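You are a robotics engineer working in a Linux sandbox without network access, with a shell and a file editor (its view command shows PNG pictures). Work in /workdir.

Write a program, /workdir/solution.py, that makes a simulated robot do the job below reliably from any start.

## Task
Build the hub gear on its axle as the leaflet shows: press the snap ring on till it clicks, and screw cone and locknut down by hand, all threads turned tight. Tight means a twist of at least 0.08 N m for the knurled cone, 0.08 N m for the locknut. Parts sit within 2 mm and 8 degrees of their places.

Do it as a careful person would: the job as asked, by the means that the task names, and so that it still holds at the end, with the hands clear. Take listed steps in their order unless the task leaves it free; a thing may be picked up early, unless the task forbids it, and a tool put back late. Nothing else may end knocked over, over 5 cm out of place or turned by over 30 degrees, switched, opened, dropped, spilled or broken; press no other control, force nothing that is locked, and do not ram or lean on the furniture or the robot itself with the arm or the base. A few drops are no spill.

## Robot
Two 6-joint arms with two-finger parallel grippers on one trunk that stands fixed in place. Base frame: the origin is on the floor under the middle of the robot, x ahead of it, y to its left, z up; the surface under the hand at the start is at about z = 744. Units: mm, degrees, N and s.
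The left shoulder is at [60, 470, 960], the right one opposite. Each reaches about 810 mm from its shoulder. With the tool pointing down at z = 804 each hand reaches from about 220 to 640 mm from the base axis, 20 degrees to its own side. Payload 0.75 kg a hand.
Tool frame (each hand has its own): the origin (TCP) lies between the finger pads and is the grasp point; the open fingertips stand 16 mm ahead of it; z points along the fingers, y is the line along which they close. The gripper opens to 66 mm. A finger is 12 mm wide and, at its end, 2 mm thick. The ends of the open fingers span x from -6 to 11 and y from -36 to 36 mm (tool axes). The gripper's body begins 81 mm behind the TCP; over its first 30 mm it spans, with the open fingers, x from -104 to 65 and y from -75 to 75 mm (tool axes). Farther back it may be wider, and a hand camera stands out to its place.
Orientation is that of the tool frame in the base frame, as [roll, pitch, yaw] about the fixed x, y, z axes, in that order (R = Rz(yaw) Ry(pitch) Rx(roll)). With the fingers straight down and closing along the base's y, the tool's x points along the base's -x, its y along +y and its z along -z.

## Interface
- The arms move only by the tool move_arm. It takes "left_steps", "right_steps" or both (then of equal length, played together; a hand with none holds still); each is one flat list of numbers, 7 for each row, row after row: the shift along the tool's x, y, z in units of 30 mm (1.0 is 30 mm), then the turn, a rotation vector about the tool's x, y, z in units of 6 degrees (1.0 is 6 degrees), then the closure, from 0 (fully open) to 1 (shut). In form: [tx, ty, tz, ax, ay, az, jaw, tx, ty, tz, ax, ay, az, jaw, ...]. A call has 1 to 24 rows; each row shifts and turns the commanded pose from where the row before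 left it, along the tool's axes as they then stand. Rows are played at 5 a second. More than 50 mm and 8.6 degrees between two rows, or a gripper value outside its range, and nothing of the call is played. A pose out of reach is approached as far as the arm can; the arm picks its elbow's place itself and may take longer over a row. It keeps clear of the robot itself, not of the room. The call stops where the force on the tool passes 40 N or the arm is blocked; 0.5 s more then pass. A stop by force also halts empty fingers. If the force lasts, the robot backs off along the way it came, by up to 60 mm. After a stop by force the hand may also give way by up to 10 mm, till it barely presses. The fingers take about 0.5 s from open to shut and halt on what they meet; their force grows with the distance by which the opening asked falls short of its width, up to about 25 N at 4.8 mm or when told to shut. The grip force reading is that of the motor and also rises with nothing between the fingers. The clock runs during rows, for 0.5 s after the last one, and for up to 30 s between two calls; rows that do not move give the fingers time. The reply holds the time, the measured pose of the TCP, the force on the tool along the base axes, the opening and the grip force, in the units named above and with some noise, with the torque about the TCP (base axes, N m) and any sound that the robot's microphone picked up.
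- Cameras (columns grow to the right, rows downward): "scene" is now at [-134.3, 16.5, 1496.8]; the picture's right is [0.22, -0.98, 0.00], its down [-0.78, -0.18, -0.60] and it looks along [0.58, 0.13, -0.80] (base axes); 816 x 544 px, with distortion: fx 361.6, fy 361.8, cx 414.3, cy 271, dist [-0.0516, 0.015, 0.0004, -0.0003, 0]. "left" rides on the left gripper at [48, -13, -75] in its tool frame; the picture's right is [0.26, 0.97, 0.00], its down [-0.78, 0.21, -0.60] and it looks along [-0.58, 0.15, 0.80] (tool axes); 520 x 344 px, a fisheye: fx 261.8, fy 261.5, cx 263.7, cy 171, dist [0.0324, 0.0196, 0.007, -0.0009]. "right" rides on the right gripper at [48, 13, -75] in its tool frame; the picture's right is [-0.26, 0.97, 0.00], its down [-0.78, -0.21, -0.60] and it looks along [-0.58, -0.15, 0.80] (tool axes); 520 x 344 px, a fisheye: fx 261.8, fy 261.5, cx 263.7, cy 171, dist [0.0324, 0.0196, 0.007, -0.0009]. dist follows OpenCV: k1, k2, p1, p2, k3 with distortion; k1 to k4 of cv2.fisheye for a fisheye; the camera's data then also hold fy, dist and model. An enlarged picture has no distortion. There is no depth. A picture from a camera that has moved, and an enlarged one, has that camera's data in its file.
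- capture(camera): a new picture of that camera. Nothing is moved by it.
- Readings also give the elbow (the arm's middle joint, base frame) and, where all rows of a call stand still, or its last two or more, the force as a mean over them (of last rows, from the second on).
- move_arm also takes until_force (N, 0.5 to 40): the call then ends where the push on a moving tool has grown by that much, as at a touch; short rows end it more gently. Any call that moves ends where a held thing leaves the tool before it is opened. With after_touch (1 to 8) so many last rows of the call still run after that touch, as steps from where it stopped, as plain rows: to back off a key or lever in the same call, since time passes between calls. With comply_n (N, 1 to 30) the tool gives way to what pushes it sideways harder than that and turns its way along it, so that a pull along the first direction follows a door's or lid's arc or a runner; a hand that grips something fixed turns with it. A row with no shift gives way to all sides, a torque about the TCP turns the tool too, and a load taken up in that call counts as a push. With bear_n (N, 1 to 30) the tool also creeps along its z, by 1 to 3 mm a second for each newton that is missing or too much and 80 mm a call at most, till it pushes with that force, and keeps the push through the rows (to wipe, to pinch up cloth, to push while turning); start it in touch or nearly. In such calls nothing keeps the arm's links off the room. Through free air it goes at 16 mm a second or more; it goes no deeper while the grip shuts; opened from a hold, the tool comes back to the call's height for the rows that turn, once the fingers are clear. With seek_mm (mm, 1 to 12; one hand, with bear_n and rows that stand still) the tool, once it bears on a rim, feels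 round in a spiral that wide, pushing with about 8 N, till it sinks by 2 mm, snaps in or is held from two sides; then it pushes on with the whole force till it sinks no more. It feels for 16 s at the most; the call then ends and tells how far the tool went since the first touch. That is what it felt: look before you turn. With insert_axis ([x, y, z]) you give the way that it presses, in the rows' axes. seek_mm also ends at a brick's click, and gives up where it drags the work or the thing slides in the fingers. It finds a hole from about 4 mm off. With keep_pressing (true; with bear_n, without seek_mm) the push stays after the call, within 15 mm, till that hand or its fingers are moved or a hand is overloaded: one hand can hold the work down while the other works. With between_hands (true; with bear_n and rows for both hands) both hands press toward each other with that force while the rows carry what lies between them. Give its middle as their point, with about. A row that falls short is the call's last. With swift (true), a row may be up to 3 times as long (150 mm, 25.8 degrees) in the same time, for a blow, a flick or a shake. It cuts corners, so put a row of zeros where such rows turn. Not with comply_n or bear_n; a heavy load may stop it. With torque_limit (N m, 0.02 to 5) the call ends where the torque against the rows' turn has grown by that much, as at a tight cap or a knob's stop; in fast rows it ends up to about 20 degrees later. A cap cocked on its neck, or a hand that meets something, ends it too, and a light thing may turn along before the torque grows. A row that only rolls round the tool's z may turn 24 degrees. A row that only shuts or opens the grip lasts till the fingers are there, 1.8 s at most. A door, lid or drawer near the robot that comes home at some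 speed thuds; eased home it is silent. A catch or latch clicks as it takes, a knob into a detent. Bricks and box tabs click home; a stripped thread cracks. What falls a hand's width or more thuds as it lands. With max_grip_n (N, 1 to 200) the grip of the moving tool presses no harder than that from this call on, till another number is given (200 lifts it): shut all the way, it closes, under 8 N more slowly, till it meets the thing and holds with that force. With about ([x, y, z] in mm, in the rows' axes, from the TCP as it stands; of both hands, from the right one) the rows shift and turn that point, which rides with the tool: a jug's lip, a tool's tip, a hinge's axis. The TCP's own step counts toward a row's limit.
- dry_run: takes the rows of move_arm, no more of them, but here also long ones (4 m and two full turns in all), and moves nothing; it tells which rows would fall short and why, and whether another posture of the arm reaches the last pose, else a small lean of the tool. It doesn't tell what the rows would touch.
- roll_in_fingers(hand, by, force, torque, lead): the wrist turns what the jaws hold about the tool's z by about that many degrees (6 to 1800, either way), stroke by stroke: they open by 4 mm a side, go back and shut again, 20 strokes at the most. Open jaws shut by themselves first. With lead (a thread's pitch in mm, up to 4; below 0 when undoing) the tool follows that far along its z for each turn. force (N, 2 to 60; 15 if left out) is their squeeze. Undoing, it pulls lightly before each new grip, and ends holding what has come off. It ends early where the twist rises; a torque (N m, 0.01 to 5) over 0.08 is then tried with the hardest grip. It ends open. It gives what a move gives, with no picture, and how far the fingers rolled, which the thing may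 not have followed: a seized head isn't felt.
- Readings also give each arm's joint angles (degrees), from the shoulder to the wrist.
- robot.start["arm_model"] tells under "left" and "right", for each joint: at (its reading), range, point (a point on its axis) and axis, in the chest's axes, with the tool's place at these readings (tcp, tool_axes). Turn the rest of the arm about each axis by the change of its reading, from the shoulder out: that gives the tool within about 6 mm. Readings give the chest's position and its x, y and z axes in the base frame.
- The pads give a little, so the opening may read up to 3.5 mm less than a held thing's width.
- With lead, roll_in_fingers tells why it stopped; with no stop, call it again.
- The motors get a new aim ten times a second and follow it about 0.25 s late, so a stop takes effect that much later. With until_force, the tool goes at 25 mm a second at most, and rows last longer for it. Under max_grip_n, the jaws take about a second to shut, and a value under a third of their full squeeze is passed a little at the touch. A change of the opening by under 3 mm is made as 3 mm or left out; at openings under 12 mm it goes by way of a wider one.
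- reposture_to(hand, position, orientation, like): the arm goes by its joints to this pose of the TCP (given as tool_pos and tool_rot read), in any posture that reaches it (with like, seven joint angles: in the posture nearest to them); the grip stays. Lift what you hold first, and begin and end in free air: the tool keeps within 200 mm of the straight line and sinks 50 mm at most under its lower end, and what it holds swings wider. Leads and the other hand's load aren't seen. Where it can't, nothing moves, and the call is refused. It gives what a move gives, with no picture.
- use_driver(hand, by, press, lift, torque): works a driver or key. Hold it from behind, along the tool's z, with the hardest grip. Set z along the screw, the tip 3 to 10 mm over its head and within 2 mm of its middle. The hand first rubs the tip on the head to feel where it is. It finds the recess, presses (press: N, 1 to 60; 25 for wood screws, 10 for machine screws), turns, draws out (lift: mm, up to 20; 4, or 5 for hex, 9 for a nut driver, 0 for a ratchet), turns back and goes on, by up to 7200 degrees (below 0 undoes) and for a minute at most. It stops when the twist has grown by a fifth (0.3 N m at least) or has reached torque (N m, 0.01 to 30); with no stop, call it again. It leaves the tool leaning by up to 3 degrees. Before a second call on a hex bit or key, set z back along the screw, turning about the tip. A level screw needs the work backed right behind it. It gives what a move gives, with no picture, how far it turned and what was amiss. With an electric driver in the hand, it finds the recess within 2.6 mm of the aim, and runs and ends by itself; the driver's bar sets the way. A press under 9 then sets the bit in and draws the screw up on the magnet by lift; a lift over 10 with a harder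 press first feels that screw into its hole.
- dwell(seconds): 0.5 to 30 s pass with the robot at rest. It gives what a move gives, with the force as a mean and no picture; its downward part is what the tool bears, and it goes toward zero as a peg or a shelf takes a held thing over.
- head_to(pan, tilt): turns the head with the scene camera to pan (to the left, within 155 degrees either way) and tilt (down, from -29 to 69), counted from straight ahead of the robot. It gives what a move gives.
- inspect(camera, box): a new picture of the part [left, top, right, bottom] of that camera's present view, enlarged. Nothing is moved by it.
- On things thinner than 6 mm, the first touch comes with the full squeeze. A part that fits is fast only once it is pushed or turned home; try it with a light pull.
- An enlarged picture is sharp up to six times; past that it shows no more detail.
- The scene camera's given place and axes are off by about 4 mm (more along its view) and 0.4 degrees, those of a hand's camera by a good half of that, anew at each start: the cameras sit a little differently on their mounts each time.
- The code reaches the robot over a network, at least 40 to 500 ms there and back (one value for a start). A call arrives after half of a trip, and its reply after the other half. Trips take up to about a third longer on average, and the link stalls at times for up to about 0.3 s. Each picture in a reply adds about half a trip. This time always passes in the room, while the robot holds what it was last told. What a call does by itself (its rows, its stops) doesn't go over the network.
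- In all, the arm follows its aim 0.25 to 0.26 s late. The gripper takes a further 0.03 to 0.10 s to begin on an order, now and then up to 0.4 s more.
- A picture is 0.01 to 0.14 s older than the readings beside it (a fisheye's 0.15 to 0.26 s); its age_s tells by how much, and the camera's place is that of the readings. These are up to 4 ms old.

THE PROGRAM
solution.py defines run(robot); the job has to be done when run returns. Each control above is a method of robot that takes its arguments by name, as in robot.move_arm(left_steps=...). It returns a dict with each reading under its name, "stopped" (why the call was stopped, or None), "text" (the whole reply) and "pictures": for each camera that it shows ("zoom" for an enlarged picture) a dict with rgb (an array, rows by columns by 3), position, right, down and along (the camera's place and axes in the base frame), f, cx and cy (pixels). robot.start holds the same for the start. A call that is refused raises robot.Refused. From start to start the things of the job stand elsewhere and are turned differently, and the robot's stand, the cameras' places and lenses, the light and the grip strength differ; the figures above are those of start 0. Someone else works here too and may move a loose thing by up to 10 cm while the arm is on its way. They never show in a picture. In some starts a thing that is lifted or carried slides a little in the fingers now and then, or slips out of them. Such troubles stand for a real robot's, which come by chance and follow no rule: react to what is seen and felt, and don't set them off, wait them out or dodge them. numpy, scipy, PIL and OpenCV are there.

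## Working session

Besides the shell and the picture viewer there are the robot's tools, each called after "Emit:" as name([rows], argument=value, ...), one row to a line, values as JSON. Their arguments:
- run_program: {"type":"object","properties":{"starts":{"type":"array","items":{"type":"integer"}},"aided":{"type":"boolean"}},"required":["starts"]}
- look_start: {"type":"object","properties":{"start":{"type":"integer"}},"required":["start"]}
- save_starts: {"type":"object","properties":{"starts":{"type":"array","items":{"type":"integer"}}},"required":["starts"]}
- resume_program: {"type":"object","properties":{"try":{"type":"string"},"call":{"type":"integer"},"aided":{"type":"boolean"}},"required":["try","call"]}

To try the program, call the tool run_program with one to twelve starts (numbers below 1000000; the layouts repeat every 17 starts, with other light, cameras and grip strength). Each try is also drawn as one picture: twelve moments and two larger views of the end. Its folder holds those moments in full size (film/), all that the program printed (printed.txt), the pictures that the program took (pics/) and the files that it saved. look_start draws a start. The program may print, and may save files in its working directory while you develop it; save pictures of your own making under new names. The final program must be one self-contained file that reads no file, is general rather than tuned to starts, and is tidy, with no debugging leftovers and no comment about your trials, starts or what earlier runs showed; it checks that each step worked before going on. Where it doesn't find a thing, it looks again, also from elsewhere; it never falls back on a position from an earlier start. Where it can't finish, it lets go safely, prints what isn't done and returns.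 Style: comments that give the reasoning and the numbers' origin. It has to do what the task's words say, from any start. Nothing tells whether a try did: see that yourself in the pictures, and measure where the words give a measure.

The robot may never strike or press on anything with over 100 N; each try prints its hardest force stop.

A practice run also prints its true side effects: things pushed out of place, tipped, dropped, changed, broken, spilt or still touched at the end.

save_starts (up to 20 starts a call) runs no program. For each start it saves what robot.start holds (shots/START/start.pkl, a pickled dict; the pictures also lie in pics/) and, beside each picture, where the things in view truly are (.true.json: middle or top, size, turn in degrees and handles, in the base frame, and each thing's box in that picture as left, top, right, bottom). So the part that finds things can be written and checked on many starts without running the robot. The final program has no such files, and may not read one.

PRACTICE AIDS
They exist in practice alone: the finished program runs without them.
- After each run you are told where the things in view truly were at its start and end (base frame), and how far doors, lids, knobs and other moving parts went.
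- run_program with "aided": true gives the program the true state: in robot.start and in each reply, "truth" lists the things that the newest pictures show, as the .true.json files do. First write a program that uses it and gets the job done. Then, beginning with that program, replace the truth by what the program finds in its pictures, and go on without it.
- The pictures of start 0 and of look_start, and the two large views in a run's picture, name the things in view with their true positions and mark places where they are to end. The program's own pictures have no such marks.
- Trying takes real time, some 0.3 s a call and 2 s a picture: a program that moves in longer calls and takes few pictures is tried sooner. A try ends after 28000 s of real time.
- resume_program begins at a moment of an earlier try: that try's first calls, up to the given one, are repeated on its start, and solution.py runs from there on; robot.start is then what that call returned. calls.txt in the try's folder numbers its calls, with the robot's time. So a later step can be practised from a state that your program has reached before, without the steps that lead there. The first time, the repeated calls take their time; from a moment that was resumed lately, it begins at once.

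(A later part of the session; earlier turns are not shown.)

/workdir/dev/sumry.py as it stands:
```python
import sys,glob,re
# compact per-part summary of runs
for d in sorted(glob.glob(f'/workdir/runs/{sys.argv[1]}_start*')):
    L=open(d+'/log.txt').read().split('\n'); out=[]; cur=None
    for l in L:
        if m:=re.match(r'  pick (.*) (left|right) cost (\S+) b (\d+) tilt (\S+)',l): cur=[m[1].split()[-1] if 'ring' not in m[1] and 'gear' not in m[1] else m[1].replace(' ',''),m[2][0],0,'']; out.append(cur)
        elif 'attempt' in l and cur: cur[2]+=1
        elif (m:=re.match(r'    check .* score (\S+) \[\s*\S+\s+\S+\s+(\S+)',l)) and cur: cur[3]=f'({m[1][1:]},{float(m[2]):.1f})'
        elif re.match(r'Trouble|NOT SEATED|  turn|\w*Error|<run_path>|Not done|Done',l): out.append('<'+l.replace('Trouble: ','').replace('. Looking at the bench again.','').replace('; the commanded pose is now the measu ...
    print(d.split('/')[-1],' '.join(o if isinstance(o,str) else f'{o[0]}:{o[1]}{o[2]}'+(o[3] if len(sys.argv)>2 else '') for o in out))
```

Emit:
run_program(starts=[30,31,32,33,34,35,36,37])

```text
start 30: the program ran to its end; ended at 1067 s after 814 calls; force stops 0; side effects: none; picture: runs/045_start30/film.png
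truly, at the start (base frame, mm): ball cage middle [285.0, 138.0, 753.0], turned -90.0 degrees; ball cage middle [285.0, 75.0, 753.0], turned -90.0 degrees; planet carrier middle [360.0, 88.0, 753.0], turned -90.0 degrees; planet pin middle [446.0, 41.0, 754.0], turned -82.0 degrees; planet gear middle [246.0, 21.0, 749.0], turned -88.0 degrees; planet gear middle [328.0, -126.0, 749.0], turned -77.0 degrees; planet pin middle [417.0, -129.0, 754.0], turned -25.0 degrees; planet gear middle [249.0, -83.0, 749.0], turned -75.0 degrees; gear ring middle [457.0, 98.0, 755.0], turned 108.0 degrees; pawl middle [252.0, -39.0, 750.0], turned 111.0 degrees; pawl middle [296.0, -97.0, 750.0], turned 63.0 degrees; bronze clutch middle [290.0, 33.0, 750.0], turned -96.0 degrees; ball ring middle [485.0, -15.0, 753.0], turned -164.0 degrees; sprocket driver middle [373.0, -180.0, 755.0], turned -90.0 degrees; dust ring middle [442.0, -195.0, 753.0], turned -90.0 degrees; three-lug sprocket middle [488.0, -100.0, 755.0], turned -90.0 degrees
truly, at the end (base frame, mm): ball cage middle [382.0, -30.0, 825.0], turned -35.0 degrees; ball cage middle [382.0, -30.0, 776.0], turned -90.0 degrees; planet carrier middle [382.0, -30.0, 784.0], turned 150.0 degrees; planet gear middle [374.0, -16.0, 794.0], turned -5.0 degrees; planet gear middle [399.0, -29.0, 794.0], turned 89.0 degrees; planet pin middle [399.0, -30.0, 792.0], turned 77.0 degrees; planet gear middle [374.0, -45.0, 794.0], turned 150.0 degrees; gear ring middle [382.0, -30.0, 800.0], turned 89.0 degrees; pawl middle [400.0, -30.0, 812.0], turned -91.0 degrees; pawl middle [365.0, -29.0, 812.0], turned 89.0 degrees; bronze clutch middle [382.0, -30.0, 812.0], turned 178.0 degrees; ball ring middle [382.0, -30.0,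 815.0], turned -162.0 degrees; sprocket driver middle [382.0, -30.0, 831.0], turned -90.0 degrees; dust ring middle [392.0, -91.0, 745.0], turned -121.0 degrees; three-lug sprocket middle [488.0, -100.0, 755.0], turned -90.0 degrees; snap ring middle [285.0, -190.0, 755.0], turned -90.0 degrees
Trouble: the sprocket driver is not where it was. Looking at the bench again.
Trouble: the right arm was stopped: stopped in row 15 (right hand): the held thing left the tool; the commanded pose is now the measured one. Looking at the bench again.
Trouble: no hand can take the dust ring to its place. Looking at the bench again.
Trouble: no hand can take the dust ring to its place. Looking at the bench again.
Trouble: no hand can take the dust ring to its place. Looking at the bench again.
Trouble: no hand can take the dust ring to its place. Looking at the bench again.
Trouble: no hand can take the dust ring to its place. Looking at the bench again.
Not done: the dust ring could not be fitted, so this and all later steps of the leaflet are left.

start 31: the program ran to its end; ended at 1160 s after 876 calls; force stops 0; side effects: none; picture: runs/045_start31/film.png
truly, at the start (base frame, mm): ball cage middle [335.0, 238.0, 753.0], turned -90.0 degrees; ball cage middle [335.0, 175.0, 753.0], turned -90.0 degrees; planet carrier middle [410.0, 188.0, 753.0], turned -90.0 degrees; planet pin middle [335.0, 207.0, 754.0], turned 7.0 degrees; planet gear middle [288.0, 105.0, 749.0], turned -102.0 degrees; planet pin middle [281.0, 165.0, 754.0], turned 8.0 degrees; planet gear middle [301.0, 38.0, 749.0], turned -88.0 degrees; planet pin middle [426.0, 132.0, 754.0], turned 100.0 degrees; planet gear middle [288.0, -5.0, 749.0], turned -104.0 degrees;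 gear ring middle [506.0, 215.0, 755.0], turned -100.0 degrees; pawl middle [453.0, 130.0, 750.0], turned -54.0 degrees; pawl middle [465.0, -48.0, 750.0], turned 172.0 degrees; bronze clutch middle [344.0, 130.0, 750.0], turned -86.0 degrees; ball ring middle [524.0, 110.0, 753.0], turned -30.0 degrees; sprocket driver middle [429.0, 2.0, 755.0], turned -91.0 degrees; dust ring middle [492.0, -95.0, 753.0], turned -90.0 degrees
truly, at the end (base frame, mm): ball cage middle [432.0, 70.0, 825.0], turned -31.0 degrees; ball cage middle [432.0, 70.0, 776.0], turned -90.0 degrees; planet carrier middle [432.0, 70.0, 784.0], turned 151.0 degrees; planet gear middle [424.0, 84.0, 794.0], turned -162.0 degrees; planet pin middle [449.0, 70.0, 792.0], turned 7.0 degrees; planet gear middle [424.0, 56.0, 794.0], turned 36.0 degrees; planet gear middle [449.0, 70.0, 794.0], turned -83.0 degrees; gear ring middle [432.0, 70.0, 800.0], turned -90.0 degrees; pawl middle [415.0, 69.0, 812.0], turned 90.0 degrees; pawl middle [450.0, 70.0, 812.0], turned -90.0 degrees; bronze clutch middle [432.0, 70.0, 812.0], turned -178.0 degrees; ball ring middle [432.0, 70.0, 815.0], turned -25.0 degrees; sprocket driver middle [432.0, 70.0, 831.0], turned -90.0 degrees; dust ring middle [432.0, 70.0, 833.0], turned -108.0 degrees; three-lug sprocket middle [432.0, 70.0, 836.0], turned -90.0 degrees; snap ring middle [331.0, -96.0, 754.0], turned 39.0 degrees
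Trouble: the left arm was stopped: stopped in row 16 (left hand): the held thing left the tool; the commanded pose is now the measured one. Looking at the bench again.
Trouble: the left arm was stopped: stopped in row 5 (left hand): the held thing left the tool; the commanded pose is now the measured one. Looking at the bench again.
Trouble: the snap ring is not where it was. Looking at the bench again.
Trouble: no hand can take the snap ring to its place. Looking at the bench again.
Trouble: no hand can take the snap ring to its place. Looking at the bench again.
Trouble: no hand can take the snap ring to its place. Looking at the bench again.
Trouble: no hand can take the snap ring to its place. Looking at the bench again.
Not done: the snap ring could not be fitted, so this and all later steps of the leaflet are left.

start 32: the program ran to its end; ended at 2043 s after 1490 calls; force stops 0; side effects: none; picture: runs/045_start32/film.png
truly, at the start (base frame, mm): ball cage middle [335.0, 138.0, 753.0], turned -90.0 degrees; ball cage middle [286.0, 95.0, 751.0], turned -91.0 degrees; planet carrier middle [410.0, 88.0, 753.0], turned -90.0 degrees; planet pin middle [474.0, -138.0, 754.0], turned -177.0 degrees; planet gear middle [294.0, 31.0, 749.0], turned -96.0 degrees; planet pin middle [277.0, -56.0, 754.0], turned -159.0 degrees; planet gear middle [283.0, -169.0, 749.0], turned -103.0 degrees; planet pin middle [484.0, 57.0, 754.0], turned -117.0 degrees; planet gear middle [272.0, -98.0, 753.0], turned -90.0 degrees; gear ring middle [535.0, 118.0, 755.0], turned -97.0 degrees; pawl middle [284.0, -4.0, 750.0], turned -107.0 degrees; pawl middle [388.0, -209.0, 750.0], turned -127.0 degrees; bronze clutch middle [375.0, 30.0,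 750.0], turned -90.0 degrees; ball ring middle [521.0, -14.0, 753.0], turned 102.0 degrees; sprocket driver middle [421.0, -117.0, 755.0], turned -66.0 degrees; dust ring middle [492.0, -195.0, 753.0], turned -96.0 degrees
truly, at the end (base frame, mm): ball cage middle [432.0, -30.0, 825.0], turned -12.0 degrees; ball cage middle [432.0, -30.0, 776.0], turned -162.0 degrees; planet carrier middle [432.0, -30.0, 784.0], turned 149.0 degrees; planet gear middle [424.0, -16.0, 794.0], turned -50.0 degrees; planet pin middle [424.0, -15.0, 792.0], turned 13.0 degrees; planet gear middle [424.0, -44.0, 794.0], turned 129.0 degrees; planet gear middle [448.0, -31.0, 794.0], turned 71.0 degrees; gear ring middle [432.0, -30.0, 800.0], turned -90.0 degrees; pawl middle [415.0, -30.0, 812.0], turned 90.0 degrees; pawl middle [449.0, -30.0, 812.0], turned -91.0 degrees; bronze clutch middle [432.0, -30.0, 812.0], turned -92.0 degrees; ball ring middle [432.0, -30.0, 815.0], turned 89.0 degrees; sprocket driver middle [432.0, -30.0, 831.0], turned -90.0 degrees; dust ring middle [432.0, -30.0, 833.0], turned -127.0 degrees; three-lug sprocket middle [432.0, -30.0, 836.0], turned -90.0 degrees; snap ring middle [432.0, -30.0, 840.0], turned -60.0 degrees
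Done: the hub is built, the snap ring has clicked, and cone and locknut are tight.

start 33: the program ran to its end; ended at 1564 s after 1111 calls; force stops 0; side effects: none; picture: runs/045_start33/film.png
truly, at the start (base frame, mm): ball cage middle [335.0, 138.0, 753.0], turned -90.0 degrees; ball cage middle [335.0, 75.0, 753.0], turned -90.0 degrees; planet carrier middle [410.0, 88.0, 753.0], turned -90.0 degrees; planet gear middle [277.0, 33.0, 749.0], turned -98.0 degrees; planet pin middle [272.0, 98.0, 754.0], turned -90.0 degrees; planet gear middle [295.0, -133.0, 749.0], turned -113.0 degrees; planet gear middle [284.0, -78.0, 749.0], turned -91.0 degrees; gear ring middle [514.0, 140.0, 755.0], turned -89.0 degrees; pawl middle [470.0, 36.0, 750.0], turned 125.0 degrees; pawl middle [327.0, -104.0, 750.0], turned -108.0 degrees; bronze clutch middle [316.0, 14.0, 750.0], turned -96.0 degrees; ball ring middle [541.0, 7.0, 753.0], turned 117.0 degrees; sprocket driver middle [466.0, -111.0, 755.0], turned -82.0 degrees; dust ring middle [492.0, -195.0, 753.0], turned -90.0 degrees; three-lug sprocket middle [538.0, -100.0, 755.0], turned -90.0 degrees; snap ring middle [335.0, -190.0, 755.0], turned -90.0 degrees
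truly, at the end (base frame, mm): ball cage middle [385.0, 136.0, 747.0], turned -71.0 degrees; ball cage middle [432.0, -30.0, 776.0], turned -114.0 degrees; planet carrier middle [432.0, -30.0, 784.0], turned 149.0 degrees; planet gear middle [424.0, -16.0, 794.0], turned -56.0 degrees; planet gear middle [424.0, -44.0, 794.0], turned 9.0 degrees; planet gear middle [449.0, -30.0, 794.0], turned 65.0 degrees; gear ring middle [431.0, -30.0, 800.0], turned -92.0 degrees; pawl middle [414.0, -29.0, 812.0], turned 88.0 degrees; pawl middle [449.0, -31.0, 812.0], turned -92.0 degrees; bronze clutch middle [432.0, -30.0, 812.0], turned -90.0 degrees; ball ring middle [432.0, -30.0, 815.0], turned 113.0 degrees; sprocket driver middle [466.0, -111.0, 755.0], turned -82.0 degrees; dust ring middle [492.0, -195.0, 753.0], turned -90.0 degrees; three-lug sprocket middle [538.0, -100.0, 755.0], turned -90.0 degrees; snap ring middle [335.0, -190.0, 755.0], turned -90.0 degrees; knurled cone middle [393.0, -104.0, 748.0], turned -71.0 degrees
Trouble: the planet pin is not where it was. Looking at the bench again.
Trouble: the right hand does not get where it should. Looking at the bench again.
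Trouble: the ball cage does not go into its place. Looking at the bench again.
Trouble: the ball cage lies otherwise than it seemed. Looking at the bench again.
Trouble: the ball cage lies otherwise than it seemed. Looking at the bench again.
Trouble: the ball cage lies otherwise than it seemed. Looking at the bench again.
Trouble: the ball cage lies otherwise than it seemed. Looking at the bench again.
Trouble: the ball cage lies otherwise than it seemed. Looking at the bench again.
Not done: the ball cage could not be fitted, so this and all later steps of the leaflet are left.

start 34: the program ran to its end; ended at 980 s after 791 calls; force stops 0; side effects: gear sprocket is still touched; picture: runs/045_start34/film.png
truly, at the start (base frame, mm): ball cage middle [253.0, 239.0, 747.0], turned -91.0 degrees; ball cage middle [238.0, 179.0, 747.0], turned -112.0 degrees; planet carrier middle [360.0, 188.0, 753.0], turned -90.0 degrees; planet pin middle [277.0, -48.0, 754.0], turned -105.0 degrees; planet gear middle [222.0, 102.0, 753.0], turned -90.0 degrees; planet pin middle [360.0, -78.0, 754.0], turned -37.0 degrees; planet gear middle [238.0, 68.0, 749.0], turned -84.0 degrees; planet pin middle [361.0, 133.0, 754.0], turned 157.0 degrees; planet gear middle [236.0, -52.0, 749.0], turned -104.0 degrees; gear ring middle [452.0, 230.0, 755.0], turned -98.0 degrees; pawl middle [327.0, 36.0, 750.0], turned 143.0 degrees; pawl middle [331.0, -77.0, 750.0], turned -73.0 degrees; bronze clutch middle [286.0, 95.0, 752.0], turned -105.0 degrees; ball ring middle [477.0, 80.0, 753.0], turned -89.0 degrees; sprocket driver middle [369.0, -22.0, 755.0], turned -86.0 degrees; dust ring middle [442.0, -95.0, 753.0], turned -90.0 degrees
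truly, at the end (base frame, mm): ball cage middle [382.0, 70.0, 776.0], turned -162.0 degrees; ball cage middle [382.0, 70.0, 825.0], turned -23.0 degrees; planet carrier middle [382.0, 70.0, 784.0], turned 148.0 degrees; planet pin middle [374.0, 85.0, 792.0], turned -103.0 degrees; planet gear middle [373.0, 56.0, 794.0], turned 147.0 degrees; planet pin middle [373.0, 56.0, 792.0], turned 27.0 degrees; planet gear middle [375.0, 85.0, 794.0], turned 33.0 degrees; planet gear middle [399.0, 70.0, 794.0], turned -88.0 degrees; gear ring middle [382.0, 71.0, 800.0], turned -89.0 degrees; pawl middle [364.0, 71.0, 812.0], turned 90.0 degrees; pawl middle [399.0, 71.0, 812.0], turned -90.0 degrees; bronze clutch middle [382.0, 70.0, 812.0], turned 2.0 degrees; ball ring middle [382.0, 70.0, 815.0], turned -40.0 degrees; sprocket driver middle [382.0, 70.0, 831.0], turned -88.0 degrees; dust ring middle [382.0, 70.0, 833.0], turned -112.0 degrees; three-lug sprocket middle [382.0, 70.0, 872.0], turned -88.0 degrees
Trouble: the three-lug sprocket has tipped in the fingers. Looking at the bench again.
Not done: crash

start 35: the program ran to its end; ended at 2102 s after 1406 calls; force stops 0; side effects: none; picture: runs/045_start35/film.png
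truly, at the start (base frame, mm): ball cage middle [335.0, 138.0, 753.0], turned -87.0 degrees; ball cage middle [335.0, 75.0, 753.0], turned -90.0 degrees; planet carrier middle [410.0, 88.0, 753.0], turned -90.0 degrees; planet gear middle [304.0, 32.0, 749.0], turned -57.0 degrees; planet pin middle [309.0, -132.0, 754.0], turned -1.0 degrees; planet gear middle [322.0, -64.0, 749.0], turned -83.0 degrees; planet pin middle [359.0, -75.0, 754.0], turned 149.0 degrees; planet gear middle [286.0, -57.0, 749.0], turned -100.0 degrees; gear ring middle [533.0, 96.0, 755.0], turned -89.0 degrees; pawl middle [286.0, -166.0, 750.0], turned -98.0 degrees; pawl middle [430.0, -207.0, 750.0], turned -100.0 degrees; bronze clutch middle [374.0, 15.0, 750.0], turned -105.0 degrees; ball ring middle [526.0, 16.0, 753.0], turned 100.0 degrees; sprocket driver middle [426.0, -158.0, 755.0], turned -89.0 degrees; dust ring middle [492.0, -195.0, 753.0], turned -90.0 degrees; three-lug sprocket middle [538.0, -100.0, 755.0], turned -90.0 degrees
truly, at the end (base frame, mm): ball cage middle [385.0, 137.0, 747.0], turned -71.0 degrees; ball cage middle [432.0, -30.0, 776.0], turned -145.0 degrees; planet carrier middle [432.0, -30.0, 784.0], turned 152.0 degrees; planet gear middle [423.0, -16.0, 794.0], turned -109.0 degrees; planet pin middle [424.0, -45.0, 792.0], turned -87.0 degrees; planet gear middle [448.0, -29.0, 794.0], turned 55.0 degrees; planet pin middle [423.0, -16.0, 792.0], turned -12.0 degrees; planet gear middle [424.0, -44.0, 794.0], turned -9.0 degrees; gear ring middle [431.0, -29.0, 800.0], turned -88.0 degrees; pawl middle [414.0, -29.0, 812.0], turned 92.0 degrees; pawl middle [449.0, -28.0, 812.0], turned -89.0 degrees; bronze clutch middle [432.0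, -30.0, 816.0], turned -91.0 degrees; ball ring middle [431.0, -28.0, 818.0], turned 131.0 degrees; sprocket driver middle [426.0, -158.0, 755.0], turned -89.0 degrees; dust ring middle [492.0, -195.0, 753.0], turned -90.0 degrees; three-lug sprocket middle [538.0, -100.0, 755.0], turned -90.0 degrees
Trouble: the left hand does not get where it should. Looking at the bench again.
Trouble: the ball ring does not go into its place. Looking at the bench again.
Trouble: the ball cage does not go into its place. Looking at the bench again.
Trouble: the ball cage lies otherwise than it seemed. Looking at the bench again.
Trouble: the ball cage lies otherwise than it seemed. Looking at the bench again.
Trouble: the ball cage lies otherwise than it seemed. Looking at the bench again.
Trouble: the ball cage lies otherwise than it seemed. Looking at the bench again.
Trouble: the ball cage lies otherwise than it seemed. Looking at the bench again.
Not done: the ball cage could not be fitted, so this and all later steps of the leaflet are left.

start 36: the program ran to its end; ended at 1106 s after 744 calls; force stops 0; side effects: none; picture: runs/045_start36/film.png
truly, at the start (base frame, mm): ball cage middle [362.0, 82.0, 750.0], turned -82.0 degrees; ball cage middle [385.0, 25.0, 753.0], turned -90.0 degrees; planet carrier middle [460.0, 38.0, 753.0], turned -90.0 degrees; planet pin middle [402.0, -127.0, 754.0], turned -14.0 degrees; planet gear middle [332.0, -55.0, 751.0], turned -113.0 degrees; planet gear middle [322.0, -98.0, 753.0], turned -90.0 degrees; planet gear middle [328.0, -238.0, 749.0], turned -94.0 degrees; gear ring middle [561.0, 106.0, 755.0], turned 176.0 degrees; pawl middle [516.0, -181.0, 750.0], turned 172.0 degrees; pawl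 middle [448.0, -156.0, 750.0], turned 59.0 degrees; bronze clutch middle [385.0, -38.0, 754.0], turned -90.0 degrees; ball ring middle [548.0, -44.0, 753.0], turned -87.0 degrees; sprocket driver middle [442.0, -217.0, 755.0], turned -90.0 degrees; dust ring middle [542.0, -245.0, 753.0], turned -90.0 degrees; three-lug sprocket middle [588.0, -150.0, 755.0], turned -90.0 degrees; snap ring middle [385.0, -240.0, 755.0], turned -90.0 degrees
truly, at the end (base frame, mm): ball cage middle [482.0, -80.0, 776.0], turned -109.0 degrees; ball cage middle [385.0, 25.0, 753.0], turned -90.0 degrees; planet carrier middle [482.0, -80.0, 784.0], turned 151.0 degrees; planet pin middle [498.0, -80.0, 792.0], turned 81.0 degrees; planet gear middle [474.0, -94.0, 794.0], turned 157.0 degrees; planet gear middle [498.0, -80.0, 794.0], turned 60.0 degrees; planet gear middle [473.0, -66.0, 794.0], turned 162.0 degrees; gear ring middle [482.0, -80.0, 800.0], turned 92.0 degrees; pawl middle [465.0, -80.0, 812.0], turned 92.0 degrees; bronze clutch middle [482.0, -80.0, 812.0], turned -91.0 degrees; ball ring middle [548.0, -44.0, 753.0], turned -87.0 degrees; sprocket driver middle [442.0, -217.0, 755.0], turned -90.0 degrees; dust ring middle [542.0, -245.0, 753.0], turned -90.0 degrees; three-lug sprocket middle [588.0, -150.0, 755.0], turned -90.0 degrees; snap ring middle [385.0, -240.0, 755.0], turned -90.0 degrees; knurled cone middle [367.0, -119.0, 748.0], turned -95.0 degrees
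Trouble: the right hand does not get where it should. Looking at the bench again.
Trouble: the right hand does not get where it should. Looking at the bench again.
Trouble: the right hand does not get where it should. Looking at the bench again.
Trouble: the right hand does not get where it should. Looking at the bench again.
Trouble: the right hand does not get where it should. Looking at the bench again.
Trouble: the right hand does not get where it should. Looking at the bench again.
Not done: the ball ring could not be fitted, so this and all later steps of the leaflet are left.

start 37: the program ran to its end; ended at 724 s after 554 calls; force stops 0; side effects: none; picture: runs/045_start37/film.png
truly, at the start (base frame, mm): ball cage middle [435.0, 38.0, 753.0], turned -90.0 degrees; ball cage middle [435.0, -25.0, 753.0], turned -90.0 degrees; planet carrier middle [510.0, -12.0, 753.0], turned -90.0 degrees; planet pin middle [527.0, 37.0, 754.0], turned 54.0 degrees; planet gear middle [381.0, -60.0, 749.0], turned -104.0 degrees; planet gear middle [405.0, -120.0, 749.0], turned -87.0 degrees; planet gear middle [377.0, -186.0, 751.0], turned -97.0 degrees; gear ring middle [617.0, 31.0, 755.0], turned -104.0 degrees; pawl middle [559.0, -74.0, 750.0], turned -154.0 degrees; pawl middle [384.0, -280.0, 750.0], turned 45.0 degrees; bronze clutch middle [450.0, -74.0, 750.0], turned -101.0 degrees; ball ring middle [638.0, -114.0, 753.0], turned -115.0 degrees; sprocket driver middle [511.0, -221.0, 755.0], turned -54.0 degrees; dust ring middle [592.0, -295.0, 753.0], turned -90.0 degrees; three-lug sprocket middle [638.0, -200.0, 755.0], turned -90.0 degrees; snap ring middle [435.0, -290.0, 755.0], turned -90.0 degrees
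truly, at the end (base frame, mm): ball cage middle [435.0, 38.0, 753.0], turned -90.0 degrees; ball cage middle [532.0, -130.0, 776.0], turned -102.0 degrees; planet carrier middle [532.0, -130.0, 784.0], turned 151.0 degrees; planet gear middle [524.0, -145.0, 794.0], turned 12.0 degrees; planet gear middle [548.0, -129.0, 794.0], turned -86.0 degrees; planet gear middle [523.0, -116.0, 794.0], turned 139.0 degrees; gear ring middle [531.0, -131.0, 800.0], turned -90.0 degrees; pawl middle [559.0, -74.0, 750.0], turned -154.0 degrees; pawl middle [514.0, -131.0, 812.0], turned 91.0 degrees; bronze clutch middle [450.0, -74.0, 750.0], turned -101.0 degrees; ball ring middle [638.0, -114.0, 753.0], turned -115.0 degrees; sprocket driver middle [511.0, -221.0, 755.0], turned -54.0 degrees; dust ring middle [592.0, -295.0, 753.0], turned -90.0 degrees; three-lug sprocket middle [638.0, -200.0, 755.0], turned -90.0 degrees; snap ring middle [435.0, -290.0, 755.0], turned -90.0 degrees; knurled cone middle [458.0, -138.0, 748.0], turned -108.0 degrees
Trouble: no hand can take the pawl to its place. Looking at the bench again.
Trouble: no hand can take the pawl to its place. Looking at the bench again.
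Trouble: no hand can take the pawl to its place. Looking at the bench again.
Trouble: no hand can take the pawl to its place. Looking at the bench again.
Trouble: no hand can take the pawl to its place. Looking at the bench again.
Trouble: no hand can take the pawl to its place. Looking at the bench again.
Not done: the pawl could not be fitted, so this and all later steps of the leaflet are left.
```

```bash
cd /workdir; python3 dev/sumry.py 045 v; for s in 30 31 32 33 34 35 36 37; do echo == $s; grep -n "miss \[.*\]$" runs/045_start$s/log.txt | grep -v shut | head -12; grep -n heard runs/045_start$s/log.txt; done
```

```text
045_start30 cage:r1(.81,1.5) carrier:l1(.88,0.6) pin:l4(.79,3.2) pin:r1(.70,3.1) pin:r1(.79,3.2) planetgear:r1(.85,2.7) planetgear:l1(.82,3.0) planetgear:r1(.71,3.4) gearring:l1(.72,0.8) pawl:r2(.62,0.4) pawl:r2(.83,3.0) clutch:r1(.71,1.4) ballring:r1(.74,2.2) cage:l5(.87,1.6) <the sprocket driver is not where it was> driver:r1(.74,1.6) dustring:r0 <the right arm was stopped: stopped in row 15 (right hand): the held thing left the tool> <no hand can take the dust ring to its place> <no hand can take the dust ring to its place> <no hand can take the dust ring to its place> <no hand can take the dust ring to its place> <no hand can take the dust ring to its place> <Not done: the dust ring could not be fitted, so this and all later steps of the leaflet are left.>
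045_start31 cage:l0 <the left arm was stopped: stopped in row 16 (left hand): the held thing left the tool> cage:l1(.83,1.6) carrier:l1(.91,0.8) pin:l2(.79,2.6) pin:l1(.76,3.0) pin:l1(.77,3.0) planetgear:l1(.83,3.3) planetgear:l1(.83,2.9) planetgear:l1(.80,3.8) gearring:l1(.76,1.3) pawl:l1(.81,2.8) pawl:r1 pawl:l1(.90,3.0) clutch:l1(.69,1.8) ballring:l1(.77,2.1) cage:l1(.85,2.2) driver:r1(.79,2.2) dustring:r1(.88,1.7) sprocket:l2(.92,2.7) snapring:l0 <the left arm was stopped: stopped in row 5 (left hand): the held thing left the tool> <the snap ring is not where it was> <no hand can take the snap ring to its place> <no hand can take the snap ring to its place> <no hand can take the snap ring to its place> <no hand can take the snap ring to its place> <Not done: the snap ring could not be fitted, so this and all later steps of the leaflet are left.>
045_start32 cage:l2(.86,1.0) carrier:l1(.91,1.6) pin:r1(.76,3.3) pin:l2(.81,2.9) pin:r2(.72,3.1) planetgear:r1(.83,3.1) planetgear:l2(.82,2.5) planetgear:r2(.64,3.4) gearring:l1(.81,0.9) pawl:r3(.87,2.5) pawl:r1(.85,3.0) clutch:r1(.69,1.4) ballring:r1(.76,0.7) cage:l1(.85,1.3) driver:r1(.75,1.4) dustring:r1(.84,1.7) sprocket:r1(.90,2.8) snapring:r2(.86,1.5) cone:r1(.79,1.6) locknut:r1(.87,1.8) <Done: the hub is built, the snap ring has clicked, and cone and locknut are tight.>
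045_start33 cage:r1(.82,1.7) carrier:l2(.90,0.7) <the planet pin is not where it was> pin:r1(.80,3.4) pin:l1(.81,3.1) pin:r7(.78,2.8) planetgear:r1(.80,3.5) planetgear:l1(.81,3.7) planetgear:r1(.71,3.5) gearring:l2(.78,1.1) pawl:r1 <the right hand does not get where it should> pawl:r1(.83,3.4) pawl:l1 pawl:r1(.86,2.8) clutch:r1(.69,1.8) ballring:l2(.72,2.3) cage:l13 <the ball cage does not go into its place> <the ball cage lies otherwise than it seemed> <the ball cage lies otherwise than it seemed> <the ball cage lies otherwise than it seemed> <the ball cage lies otherwise than it seemed> <the ball cage lies otherwise than it seemed> <Not done: the ball cage could not be fitted, so this and all later steps of the leaflet are left.>
045_start34 cage:l1(.84,1.3) carrier:l1(.92,1.4) pin:l1(.83,2.9) pin:r4(.79,2.8) pin:l1(.76,3.1) planetgear:l1(.83,2.6) planetgear:l1(.77,3.4) planetgear:l1(.86,3.0) gearring:l1(.78,1.2) pawl:l1(.82,3.0) pawl:r1 pawl:l1(.81,3.0) clutch:l1(.66,1.3) ballring:l1(.78,2.2) cage:l2(.89,1.7) driver:l1(.74,2.1) dustring:r1(.87,1.4) sprocket:l5 <the three-lug sprocket has tipped in the fingers> <Not done: crash> <ValueError: min() iterable argument is empty>
045_start35 cage:r1(.83,0.9) carrier:l3(.89,0.8) pin:r1(.77,2.4) pin:l2(.84,2.8) pin:r4(.78,2.2) planetgear:r1(.83,2.9) planetgear:l1(.82,2.7) planetgear:r1(.75,4.2) <NOT SEATED planet gear> gearring:l1(.78,1.1) pawl:r2(.75,2.5) pawl:r1(.85,3.2) clutch:r4(.70,6.2) <NOT SEATED bronze clutch> ballring:l2 <the left hand does not get where it should> ballring:l13 <the ball ring does not go into its place> ballring:l11(.76,4.8) <NOT SEATED ball ring> cage:l13 <the ball cage does not go into its place> <the ball cage lies otherwise than it seemed> <the ball cage lies otherwise than it seemed> <the ball cage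 lies otherwise than it seemed> <the ball cage lies otherwise than it seemed> <the ball cage lies otherwise than it seemed> <Not done: the ball cage could not be fitted, so this and all later steps of the leaflet are left.>
045_start36 cage:r1(.84,1.3) carrier:r1(.89,1.0) pin:r4(.79,2.7) pin:r1(.84,3.3) pin:r1(.73,2.3) planetgear:r4(.87,3.2) planetgear:r1(.82,3.2) planetgear:r1(.72,4.0) <NOT SEATED planet gear> gearring:l1 gearring:r1(.78,1.4) pawl:r2(.81,2.8) pawl:r1(.88,3.6) clutch:r1(.70,1.8) ballring:r0 <the right hand does not get where it should> ballring:r0 <the right hand does not get where it should> ballring:r0 <the right hand does not get where it should> ballring:r0 <the right hand does not get where it should> ballring:r0 <the right hand does not get where it should> ballring:r0 <the right hand does not get where it should> <Not done: the ball ring could not be fitted, so this and all later steps of the leaflet are left.>
045_start37 cage:r1(.83,1.2) carrier:r1(.91,1.1) pin:r2(.79,3.1) pin:r1(.80,3.0) pin:r2(.69,2.5) planetgear:r1(.81,2.9) planetgear:r1(.74,3.4) planetgear:r1(.83,3.6) gearring:l1 gearring:r1(.87,1.5) pawl:r1(.72,2.9) <no hand can take the pawl to its place> <no hand can take the pawl to its place> <no hand can take the pawl to its place> <no hand can take the pawl to its place> <no hand can take the pawl to its place> <no hand can take the pawl to its place> <Not done: the pawl could not be fitted, so this and all later steps of the leaflet are left.>
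== 30
47:    miss [-0.63  4.04 -5.4   0.71  0.39 -0.19]
320:    heard thud
== 31
98:    miss [-1.93 -1.38  3.4  -0.24  0.2  -0.49]
309:    miss [-2.74  0.42 -3.44 -0.22  0.4  -0.17]
326:    miss [-1.55 -1.75 -5.68 -0.23  0.05  0.04]
355:    miss [ 0.75 -0.84  4.09 -0.07 -0.94 -0.42]
357:    miss [ 1.03  0.05  4.1   0.04 -0.68  0.19]
376:    miss [ 2.35 -4.64 17.53 -1.75 -0.76  0.16]
386:    miss [-2.97 -1.66 -2.59  0.27 -0.03  0.24]
33:    heard thud
== 32
170:    miss [-0.42 -2.34 -3.42 -0.47  0.38 -0.15]
191:    miss [-3.48 -1.01 -2.49  0.37  0.28 -0.44]
194:    miss [-2.09  1.55 -4.37  0.81  0.52  0.12]
390:    miss [-2.17  0.52 -7.24 -0.28  0.39  0.05]
399:    miss [-1.13  2.    9.19  0.55 -0.55 -0.01]
414:    miss [-1.76  1.12  4.48  0.05 -0.09  0.21]
424:    miss [-1.16  1.49  4.34  0.28 -0.09  0.26]
426:    miss [-0.7  -0.49 -5.74 -0.23  0.34  0.2 ]
435:    miss [-1.65  1.86  4.38  0.29 -0.08  0.32]
477:    miss [ 1.07  0.2   4.54  0.31 -0.35 -0.11]
484:    miss [-1.34  1.75  3.39  0.02 -0.03  0.12]
486:    miss [ 0.66  0.47  4.57  0.32 -0.34  0.25]
371:    heard snap
== 33
1:    miss [-0.67 -2.58 -4.86  0.18  0.22 -0.11]
23:    miss [ 1.05 -0.59  5.11 -0.04 -0.31  0.07]
53:    miss [-1.54  1.1  -3.68  0.39  0.24 -0.06]
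55:    miss [-1.95  1.3  -5.39  0.47  0.3  -0.06]
57:    miss [-2.64  2.12 -4.5   0.47  0.3  -0.07]
71:    miss [-0.34 -0.95  4.39 -0.46 -0.21  0.01]
74:    miss [ 1.75 -0.22  4.06 -0.21 -0.49  0.02]
75:    miss [ 2.18  0.31  5.54  0.09 -1.2  -0.18]
106:    miss [ 3.25 -1.64  2.26 -0.12 -0.12 -0.22]
236:    miss [-4.13 -0.61 -4.67  0.34  0.3  -0.29]
252:    miss [ 0.64 -2.09  4.44 -0.23 -0.82 -0.16]
261:    miss [-3.07 -1.72 -6.5  -0.41  0.31  0.15]
== 34
57:    miss [-3.59 -1.23  2.86 -0.13 -0.   -0.24]
170:    miss [-4.86 -2.19 -3.14  0.32  0.15 -0.65]
296:    miss [-2.16 -0.61 -4.34 -0.53  0.37  0.21]
== 35
1:    miss [-0.97 -1.78  4.02 -0.25 -0.12 -0.06]
58:    miss [-1.89  1.05 -3.63  0.24  0.23 -0.14]
60:    miss [-2.32  1.65 -5.64  0.17  0.31  0.01]
67:    miss [-2.11  2.45 -4.4   0.54  0.46 -0.12]
77:    miss [ 0.18 -0.75  5.24 -0.12 -1.16 -0.3 ]
113:    miss [ 0.55 -0.13  4.91 -0.13 -0.85 -0.39]
181:    miss [ 0.72 -1.29  4.36  0.14 -0.78  0.01]
205:    miss [-2.83 -0.98 -2.77  0.49  0.16 -0.49]
281:    miss [-0.98  2.05  4.33 -0.11 -0.8   0.2 ]
301:    miss [-1.57  2.06 -9.13  0.86  0.61  0.08]
307:    miss [-1.46 -1.13  4.78  0.15 -0.98 -0.09]
308:    miss [-3.09  1.65  3.92 -0.01 -0.8   0.31]
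== 36
1:    miss [-2.62  1.52 -2.87  0.47  0.02 -0.39]
2:    miss [-0.86 -1.48  9.72 -0.64 -0.39  0.16]
167:    miss [-1.9  -0.35 -5.55 -0.25  0.14  0.31]
211:    miss [-1.06 -0.15 -3.87 -0.48  0.11 -0.16]
273:    miss [ 4.72  2.97 10.45  0.88 -1.36  0.21]
287:    miss [ 5.72  1.97  7.83  0.9  -1.11  0.03]
289:    miss [ 0.73 -1.76 -3.63 -0.28  0.43  0.06]
302:    miss [ 5.19  1.55 10.65  0.94 -1.18  0.02]
316:    miss [ 4.85  1.54 10.28  0.8  -0.9   0.21]
330:    miss [ 5.62  1.63  8.57  0.72 -1.06  0.1 ]
332:    miss [ 1.25 -3.09 -5.42 -0.54  0.64 -0.67]
345:    miss [ 5.92  0.67  9.    0.68 -1.14 -0.02]
== 37
99:    miss [-2.76 -1.9  -2.37 -0.6   0.7  -0.27]
172:    miss [-0.83  1.58 -3.87  0.43  0.24  0.01]
180:    miss [-0.14 -3.84  3.94 -0.38 -1.18 -0.37]
```

```bash
cd /workdir; L=runs/045_start33/log.txt; n=$(grep -n "pick ball ring" $L | head -1 | cut -d: -f1); sed -n "$n,\$p" $L | cut -c1-150 | grep -v "^   found\|miss \[" | head -110
```

```text
  pick ball ring left cost 5.0 b 318 tilt 32 turn 270 lift 0.0
    approach [ 0.8 -0.7  1.8] [ 0.1 -0.6  1.2] [-0.2 -0.5  0. ] [-0.  -0.1  0.5] elbow 53 [0.16 0.07 1.  ]
    shut: width 57.3 of 58
    held ball ring score 0.62 w 57.3 [-0.15 -0.06  0.26 -0.01 -0.25  0.13]
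    held ball ring score 0.63 w 57.3 [ 0.14 -0.02 -0.05  0.05  0.18 -0.03]
    built gear ring score 0.67 [  0.08  -0.94  -0.34   0.28  -0.14 177.31]
    approach [-1.2  0.6 -1.8] [-0.6 -0.2 -0.1] [-0.3 -0.5  0.1] [-0.3 -0.1  1.1] elbow 71 [0.   0.07 1.  ]
    sink 13:0.0 9:-1.7 4:0.8 0:4.1 [-0.04 -1.  ]
    attempt 0: above 4.5 lift 0.0 mouth 13
    held ball ring score 0.62 w 57.3 [ 0.2   0.05 -0.15 -0.2   1.21  0.13]
    built gear ring score 0.71 [  0.26  -0.7   -0.29   0.31   0.04 177.19]
    approach [0.4 0.1 0.4] [-0.5 -0.8  0.8] [-0.3 -0.8 -1. ] [-0.4 -0.6  0.2] elbow 73 [0.   0.07 1.  ]
    sink 12:0.0 8:0.0 3:1.2 -0:0.8 -2:2.4 [-0.73 -0.26]
    attempt 1: above 0.4 lift 0.0 mouth 13
    held ball ring score 0.64 w 57.3 [ 0.04 -0.03 -0.07  0.01  0.02 -0.07]
    check ball ring score 0.72 [-0.37  0.64  2.29  0.06  0.02 -0.02]
== checkpoint 13 call 832
  choose ball cage direct 5.4 pick 1.4 seat 2.2
    loose ball cage score 0.91 lean 1 [-1.38  2.56 -2.17] [338.34 135.72 748.73]
    loose ball cage score 0.90 lean 0 [-0.44 -1.85 -0.3 ] [337.9  133.87 748.43]
    loose ball cage score 0.88 lean 0 [-1.1   0.32  0.29] [336.8  134.19 748.72]
    loose ball cage score 0.88 lean 1 [ 1.97  0.09 -0.07] [338.77 134.28 748.65]
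  pick ball cage left cost 7.3 b 342 tilt 20 turn 324 lift 3.0
    approach [ 0.3 -0.5 -0.1] [-0.  -0.1  0.3] [-0.4 -0.5  0.5] [ 0.8 -0.3 -0.1] elbow 109 [0.22 0.14 1.  ]
    shut: width 29.4 of 30.7
    held ball cage score 0.85 w 29.4 [-0.08 -0.02  0.05 -0.05 -0.71 -0.08]
    held ball cage score 0.82 w 29.4 [ 0.07 -0.02  0.03  0.15 -0.06  0.01]
    built ball ring score 0.77 [ -0.5    0.57  -0.35  -0.06  -0.24 -90.35]
    redo [-3.1 -0.2 -3.7] [-0.6  0.3 -0.1] [1.9 0.2 4.2]
    approach [ 0.1 -0.3  1.5] [ 0.1 -0.2  1.2] [ 0.3 -0.2  0.7] [-1.1  0.4  0.3] elbow 53 [-0.02  0.07  1.  ]
    sink -1:0.0 -2:0.3 [-0.39  0.47]
    attempt 0: above 0.3 lift 3.0 mouth 5
    held ball cage score 0.83 w 29.4 [-0.05 -0.    0.14  0.05 -0.06  0.02]
    built ball ring score 0.78 [ -0.54   0.62  -0.32  -0.07  -0.27 -90.36]
    redo [-1.4 -1.6 -2. ] [-1.1 -1.6 -0.3] [-0.9 -1.1 -0.9]
    approach [ 1.2 -0.9  2.7] [ 0.6 -0.7  1.3] [ 0.  -0.2  0.2] [-0.2 -0.1  0.2] elbow 52 [-0.02  0.07  1.  ]
    sink -1:0.0 -2:-0.0 [ 0.14 -0.16]
    attempt 1: above -0.0 lift 3.0 mouth 5
    held ball cage score 0.83 w 29.4 [ 0.04 -0.01 -0.04  0.03  0.1   0.01]
    built ball ring score 0.77 [ -0.64   0.72  -0.22  -0.05  -0.29 -90.37]
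    approach [-1.2 -1.7  0.1] [-0.9 -1.3  1.5] [ 0.2 -0.9  0.8] [ 0.6 -0.6 -0.1] elbow 52 [-0.01  0.07  1.  ]
    sink -1:0.0 [ 0.55 -0.4 ]
    attempt 2: above 0.9 lift 3.0 mouth 5
    held ball cage score 0.82 w 29.4 [ 0.04  0.01 -0.15  0.03  0.   -0.02]
    built ball ring score 0.78 [ -0.48   0.56  -0.11  -0.06  -0.19 -90.38]
    approach [-0.  -1.   2.3] [-0.2 -0.5 -0.4] [-0.1 -0.3 -0.6] [0.9 0.3 2.2] elbow 52 [-0.02  0.07  1.  ]
    sink 1:0.0 -2:0.0 [-0.61 -0.47]
    attempt 3: above 0.0 lift 3.0 mouth 5
    held ball cage score 0.82 w 29.4 [-0.08 -0.    0.2  -0.06 -0.09  0.02]
    built ball ring score 0.77 [ -0.39   0.76  -0.31  -0.12  -0.19 -90.4 ]
    approach [1.5 0.  1.4] [0.2 0.1 1.7] [-0.1 -0.4  0.6] [-0.7 -0.  -0. ] elbow 52 [-0.02  0.07  1.  ]
    sink -1:0.0 [0.14 0.07]
    attempt 4: above 1.0 lift 3.0 mouth 5
    held ball cage score 0.83 w 29.4 [ 0.08  0.   -0.17  0.01  0.12 -0.03]
    built ball ring score 0.78 [ -0.33   0.64  -0.02  -0.07  -0.24 -90.41]
    approach [-0.  -1.3  1.2] [-0.  -0.9  1.1] [-0.5 -0.7  1. ] [-0.  -0.5  1.3] elbow 53 [-0.02  0.07  1.  ]
    sink 0:0.0 -2:0.0 [-0.2   0.34]
    attempt 5: above 0.0 lift 3.0 mouth 5
    held ball cage score 0.82 w 29.4 [-0.07 -0.    0.16 -0.03 -0.11  0.03]
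    built ball ring score 0.77 [ -0.32   0.74  -0.14  -0.1   -0.22 -90.42]
    approach [ 0.1 -0.6  2. ] [-0.5 -0.8  0.9] [-0.1  0.2  0.2] [-0.4 -0.2 -0.1] elbow 52 [-0.02 -0.07  1.  ]
    sink -1:0.0 [-0.71 -0.53]
    attempt 6: above 0.9 lift 3.0 mouth 5
    held ball cage score 0.83 w 29.4 [ 0.05  0.01 -0.13  0.03  0.08 -0.04]
    built ball ring score 0.79 [ -0.35   0.7   -0.25  -0.11  -0.17 -90.43]
    approach [ 0.2 -1.4  3.3] [ 0.1 -1.2  0.8] [-0.6 -0.8 -0.4] [-0.3 -0.6  0.5] elbow 52 [-0.02  0.07  1.  ]
    sink -0:0.0 -2:0.2 [0.56 0.58]
    attempt 7: above 0.2 lift 3.0 mouth 5
    held ball cage score 0.82 w 29.4 [-0.01 -0.02  0.04  0.   -0.02  0.02]
    built ball ring score 0.76 [ -0.5    0.89  -0.26  -0.08  -0.23 -90.44]
    redo [-0.4  0.3  0.6] [-0.6  0.4  0.9] [ 1.1 -0.5  1.2]
    redo [ 1.1 -2.   2.6] [ 0.2 -1.7  1.2] [-0.3 -1.6  0.3]
    approach [-0.1 -0.1  3.4] [-0.5  0.   0.9] [-0.7  0.3  0.5] [-0.5  0.2  0.3] elbow 53 [-0.02  0.07  1.  ]
    sink -1:0.0 -2:0.1 [-1.66 -0.13]
    attempt 8: above 0.1 lift 3.0 mouth 5
    held ball cage score 0.83 w 29.4 [ 0.01 -0.    0.02 -0.01  0.04 -0.  ]
    built ball ring score 0.78 [ -0.51   0.59  -0.13  -0.06  -0.26 -90.46]
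    approach [ 0.2 -0.8  1.7] [ 0.1 -0.5  1.2] [-0.4 -0.2  0.6] [-0.5  0.1  0.1] elbow 52 [-0.02  0.07  1.  ]
    sink -1:0.0 -2:-0.1 [ 1.39 -0.12]
    attempt 9: above -0.1 lift 3.0 mouth 5
    held ball cage score 0.82 w 29.4 [-0.03  0.02 -0.05  0.01 -0.1  -0.01]
    built ball ring score 0.77 [ -0.28   0.8   -0.35  -0.08  -0.27 -90.48]
    redo [-0.4 -0.3  0.5] [-2.1 -0.5 -1.5] [-1.4 -0.9 -1.7]
    approach [ 1.  -0.1  2.6] [-0.7 -0.6  0.6] [ 0.3 -0.6  0.1] [-0.4  0.2  0.2] elbow 53 [-0.02 -0.07  1.  ]
    sink -1:0.0 -2:0.2 [-0.97  1.52]
    attempt 10: above 0.2 lift 3.0 mouth 5
    held ball cage score 0.83 w 29.5 [ 0.02 -0.02  0.07 -0.01  0.09  0.  ]
    built ball ring score 0.77 [ -0.52   0.67  -0.24  -0.13  -0.23 -90.49]
    approach [ 0.1 -0.6  2.9] [ 0.1 -0.4  1.4] [ 0.3 -0.2  1.1] [-0.9  0.2 -0.2] elbow 52 [-0.02  0.07  1.  ]
    sink -1:0.0 [-0.24 -0.61]
    attempt 11: above 0.8 lift 3.0 mouth 5
Trouble: the ball cage does not go into its place. Looking at the bench again.
    held ball cage score 0.84 w 29.5 [ 0.14  0.02 -0.06 -0.15 -0.14  0.01]
    approach [1.6 0.5 1.6] [-0.6  0.6 -0.4] [ 0.2 -0.6  0. ] [-0.3 -0.1  0.4] elbow 96 [0.22 0.14 1.  ]
    sink -1:0.0 -2:0.5 [-0.51  0.44]
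    attempt 0: above -1.5 lift 0.0 mouth 0
   missing []
  choose ball cage direct 5.5 pick 1.4 seat 2.2
    loose ball cage score 0.91 lean 0 [-2.1   0.72 -2.71] [387.09 130.9  742.19]
Trouble: the ball cage lies otherwise than it seemed. Looking at the bench again.
   missing []
  choose ball cage direct 5.5 pick 1.4 seat 2.2
    loose ball cage score 0.91 lean 1 [-1.81  0.79 -2.67] [387.36 130.96 742.24]
Trouble: the ball cage lies otherwise than it seemed. Looking at the bench again.
   missing []
  choose ball cage direct 5.5 pick 1.4 seat 2.2
    loose ball cage score 0.91 lean 0 [-2.31  0.74 -2.74] [386.85 130.88 742.16]
Trouble: the ball cage lies otherwise than it seemed. Looking at the bench again.
   missing []
  choose ball cage direct 5.5 pick 1.4 seat 2.2
```

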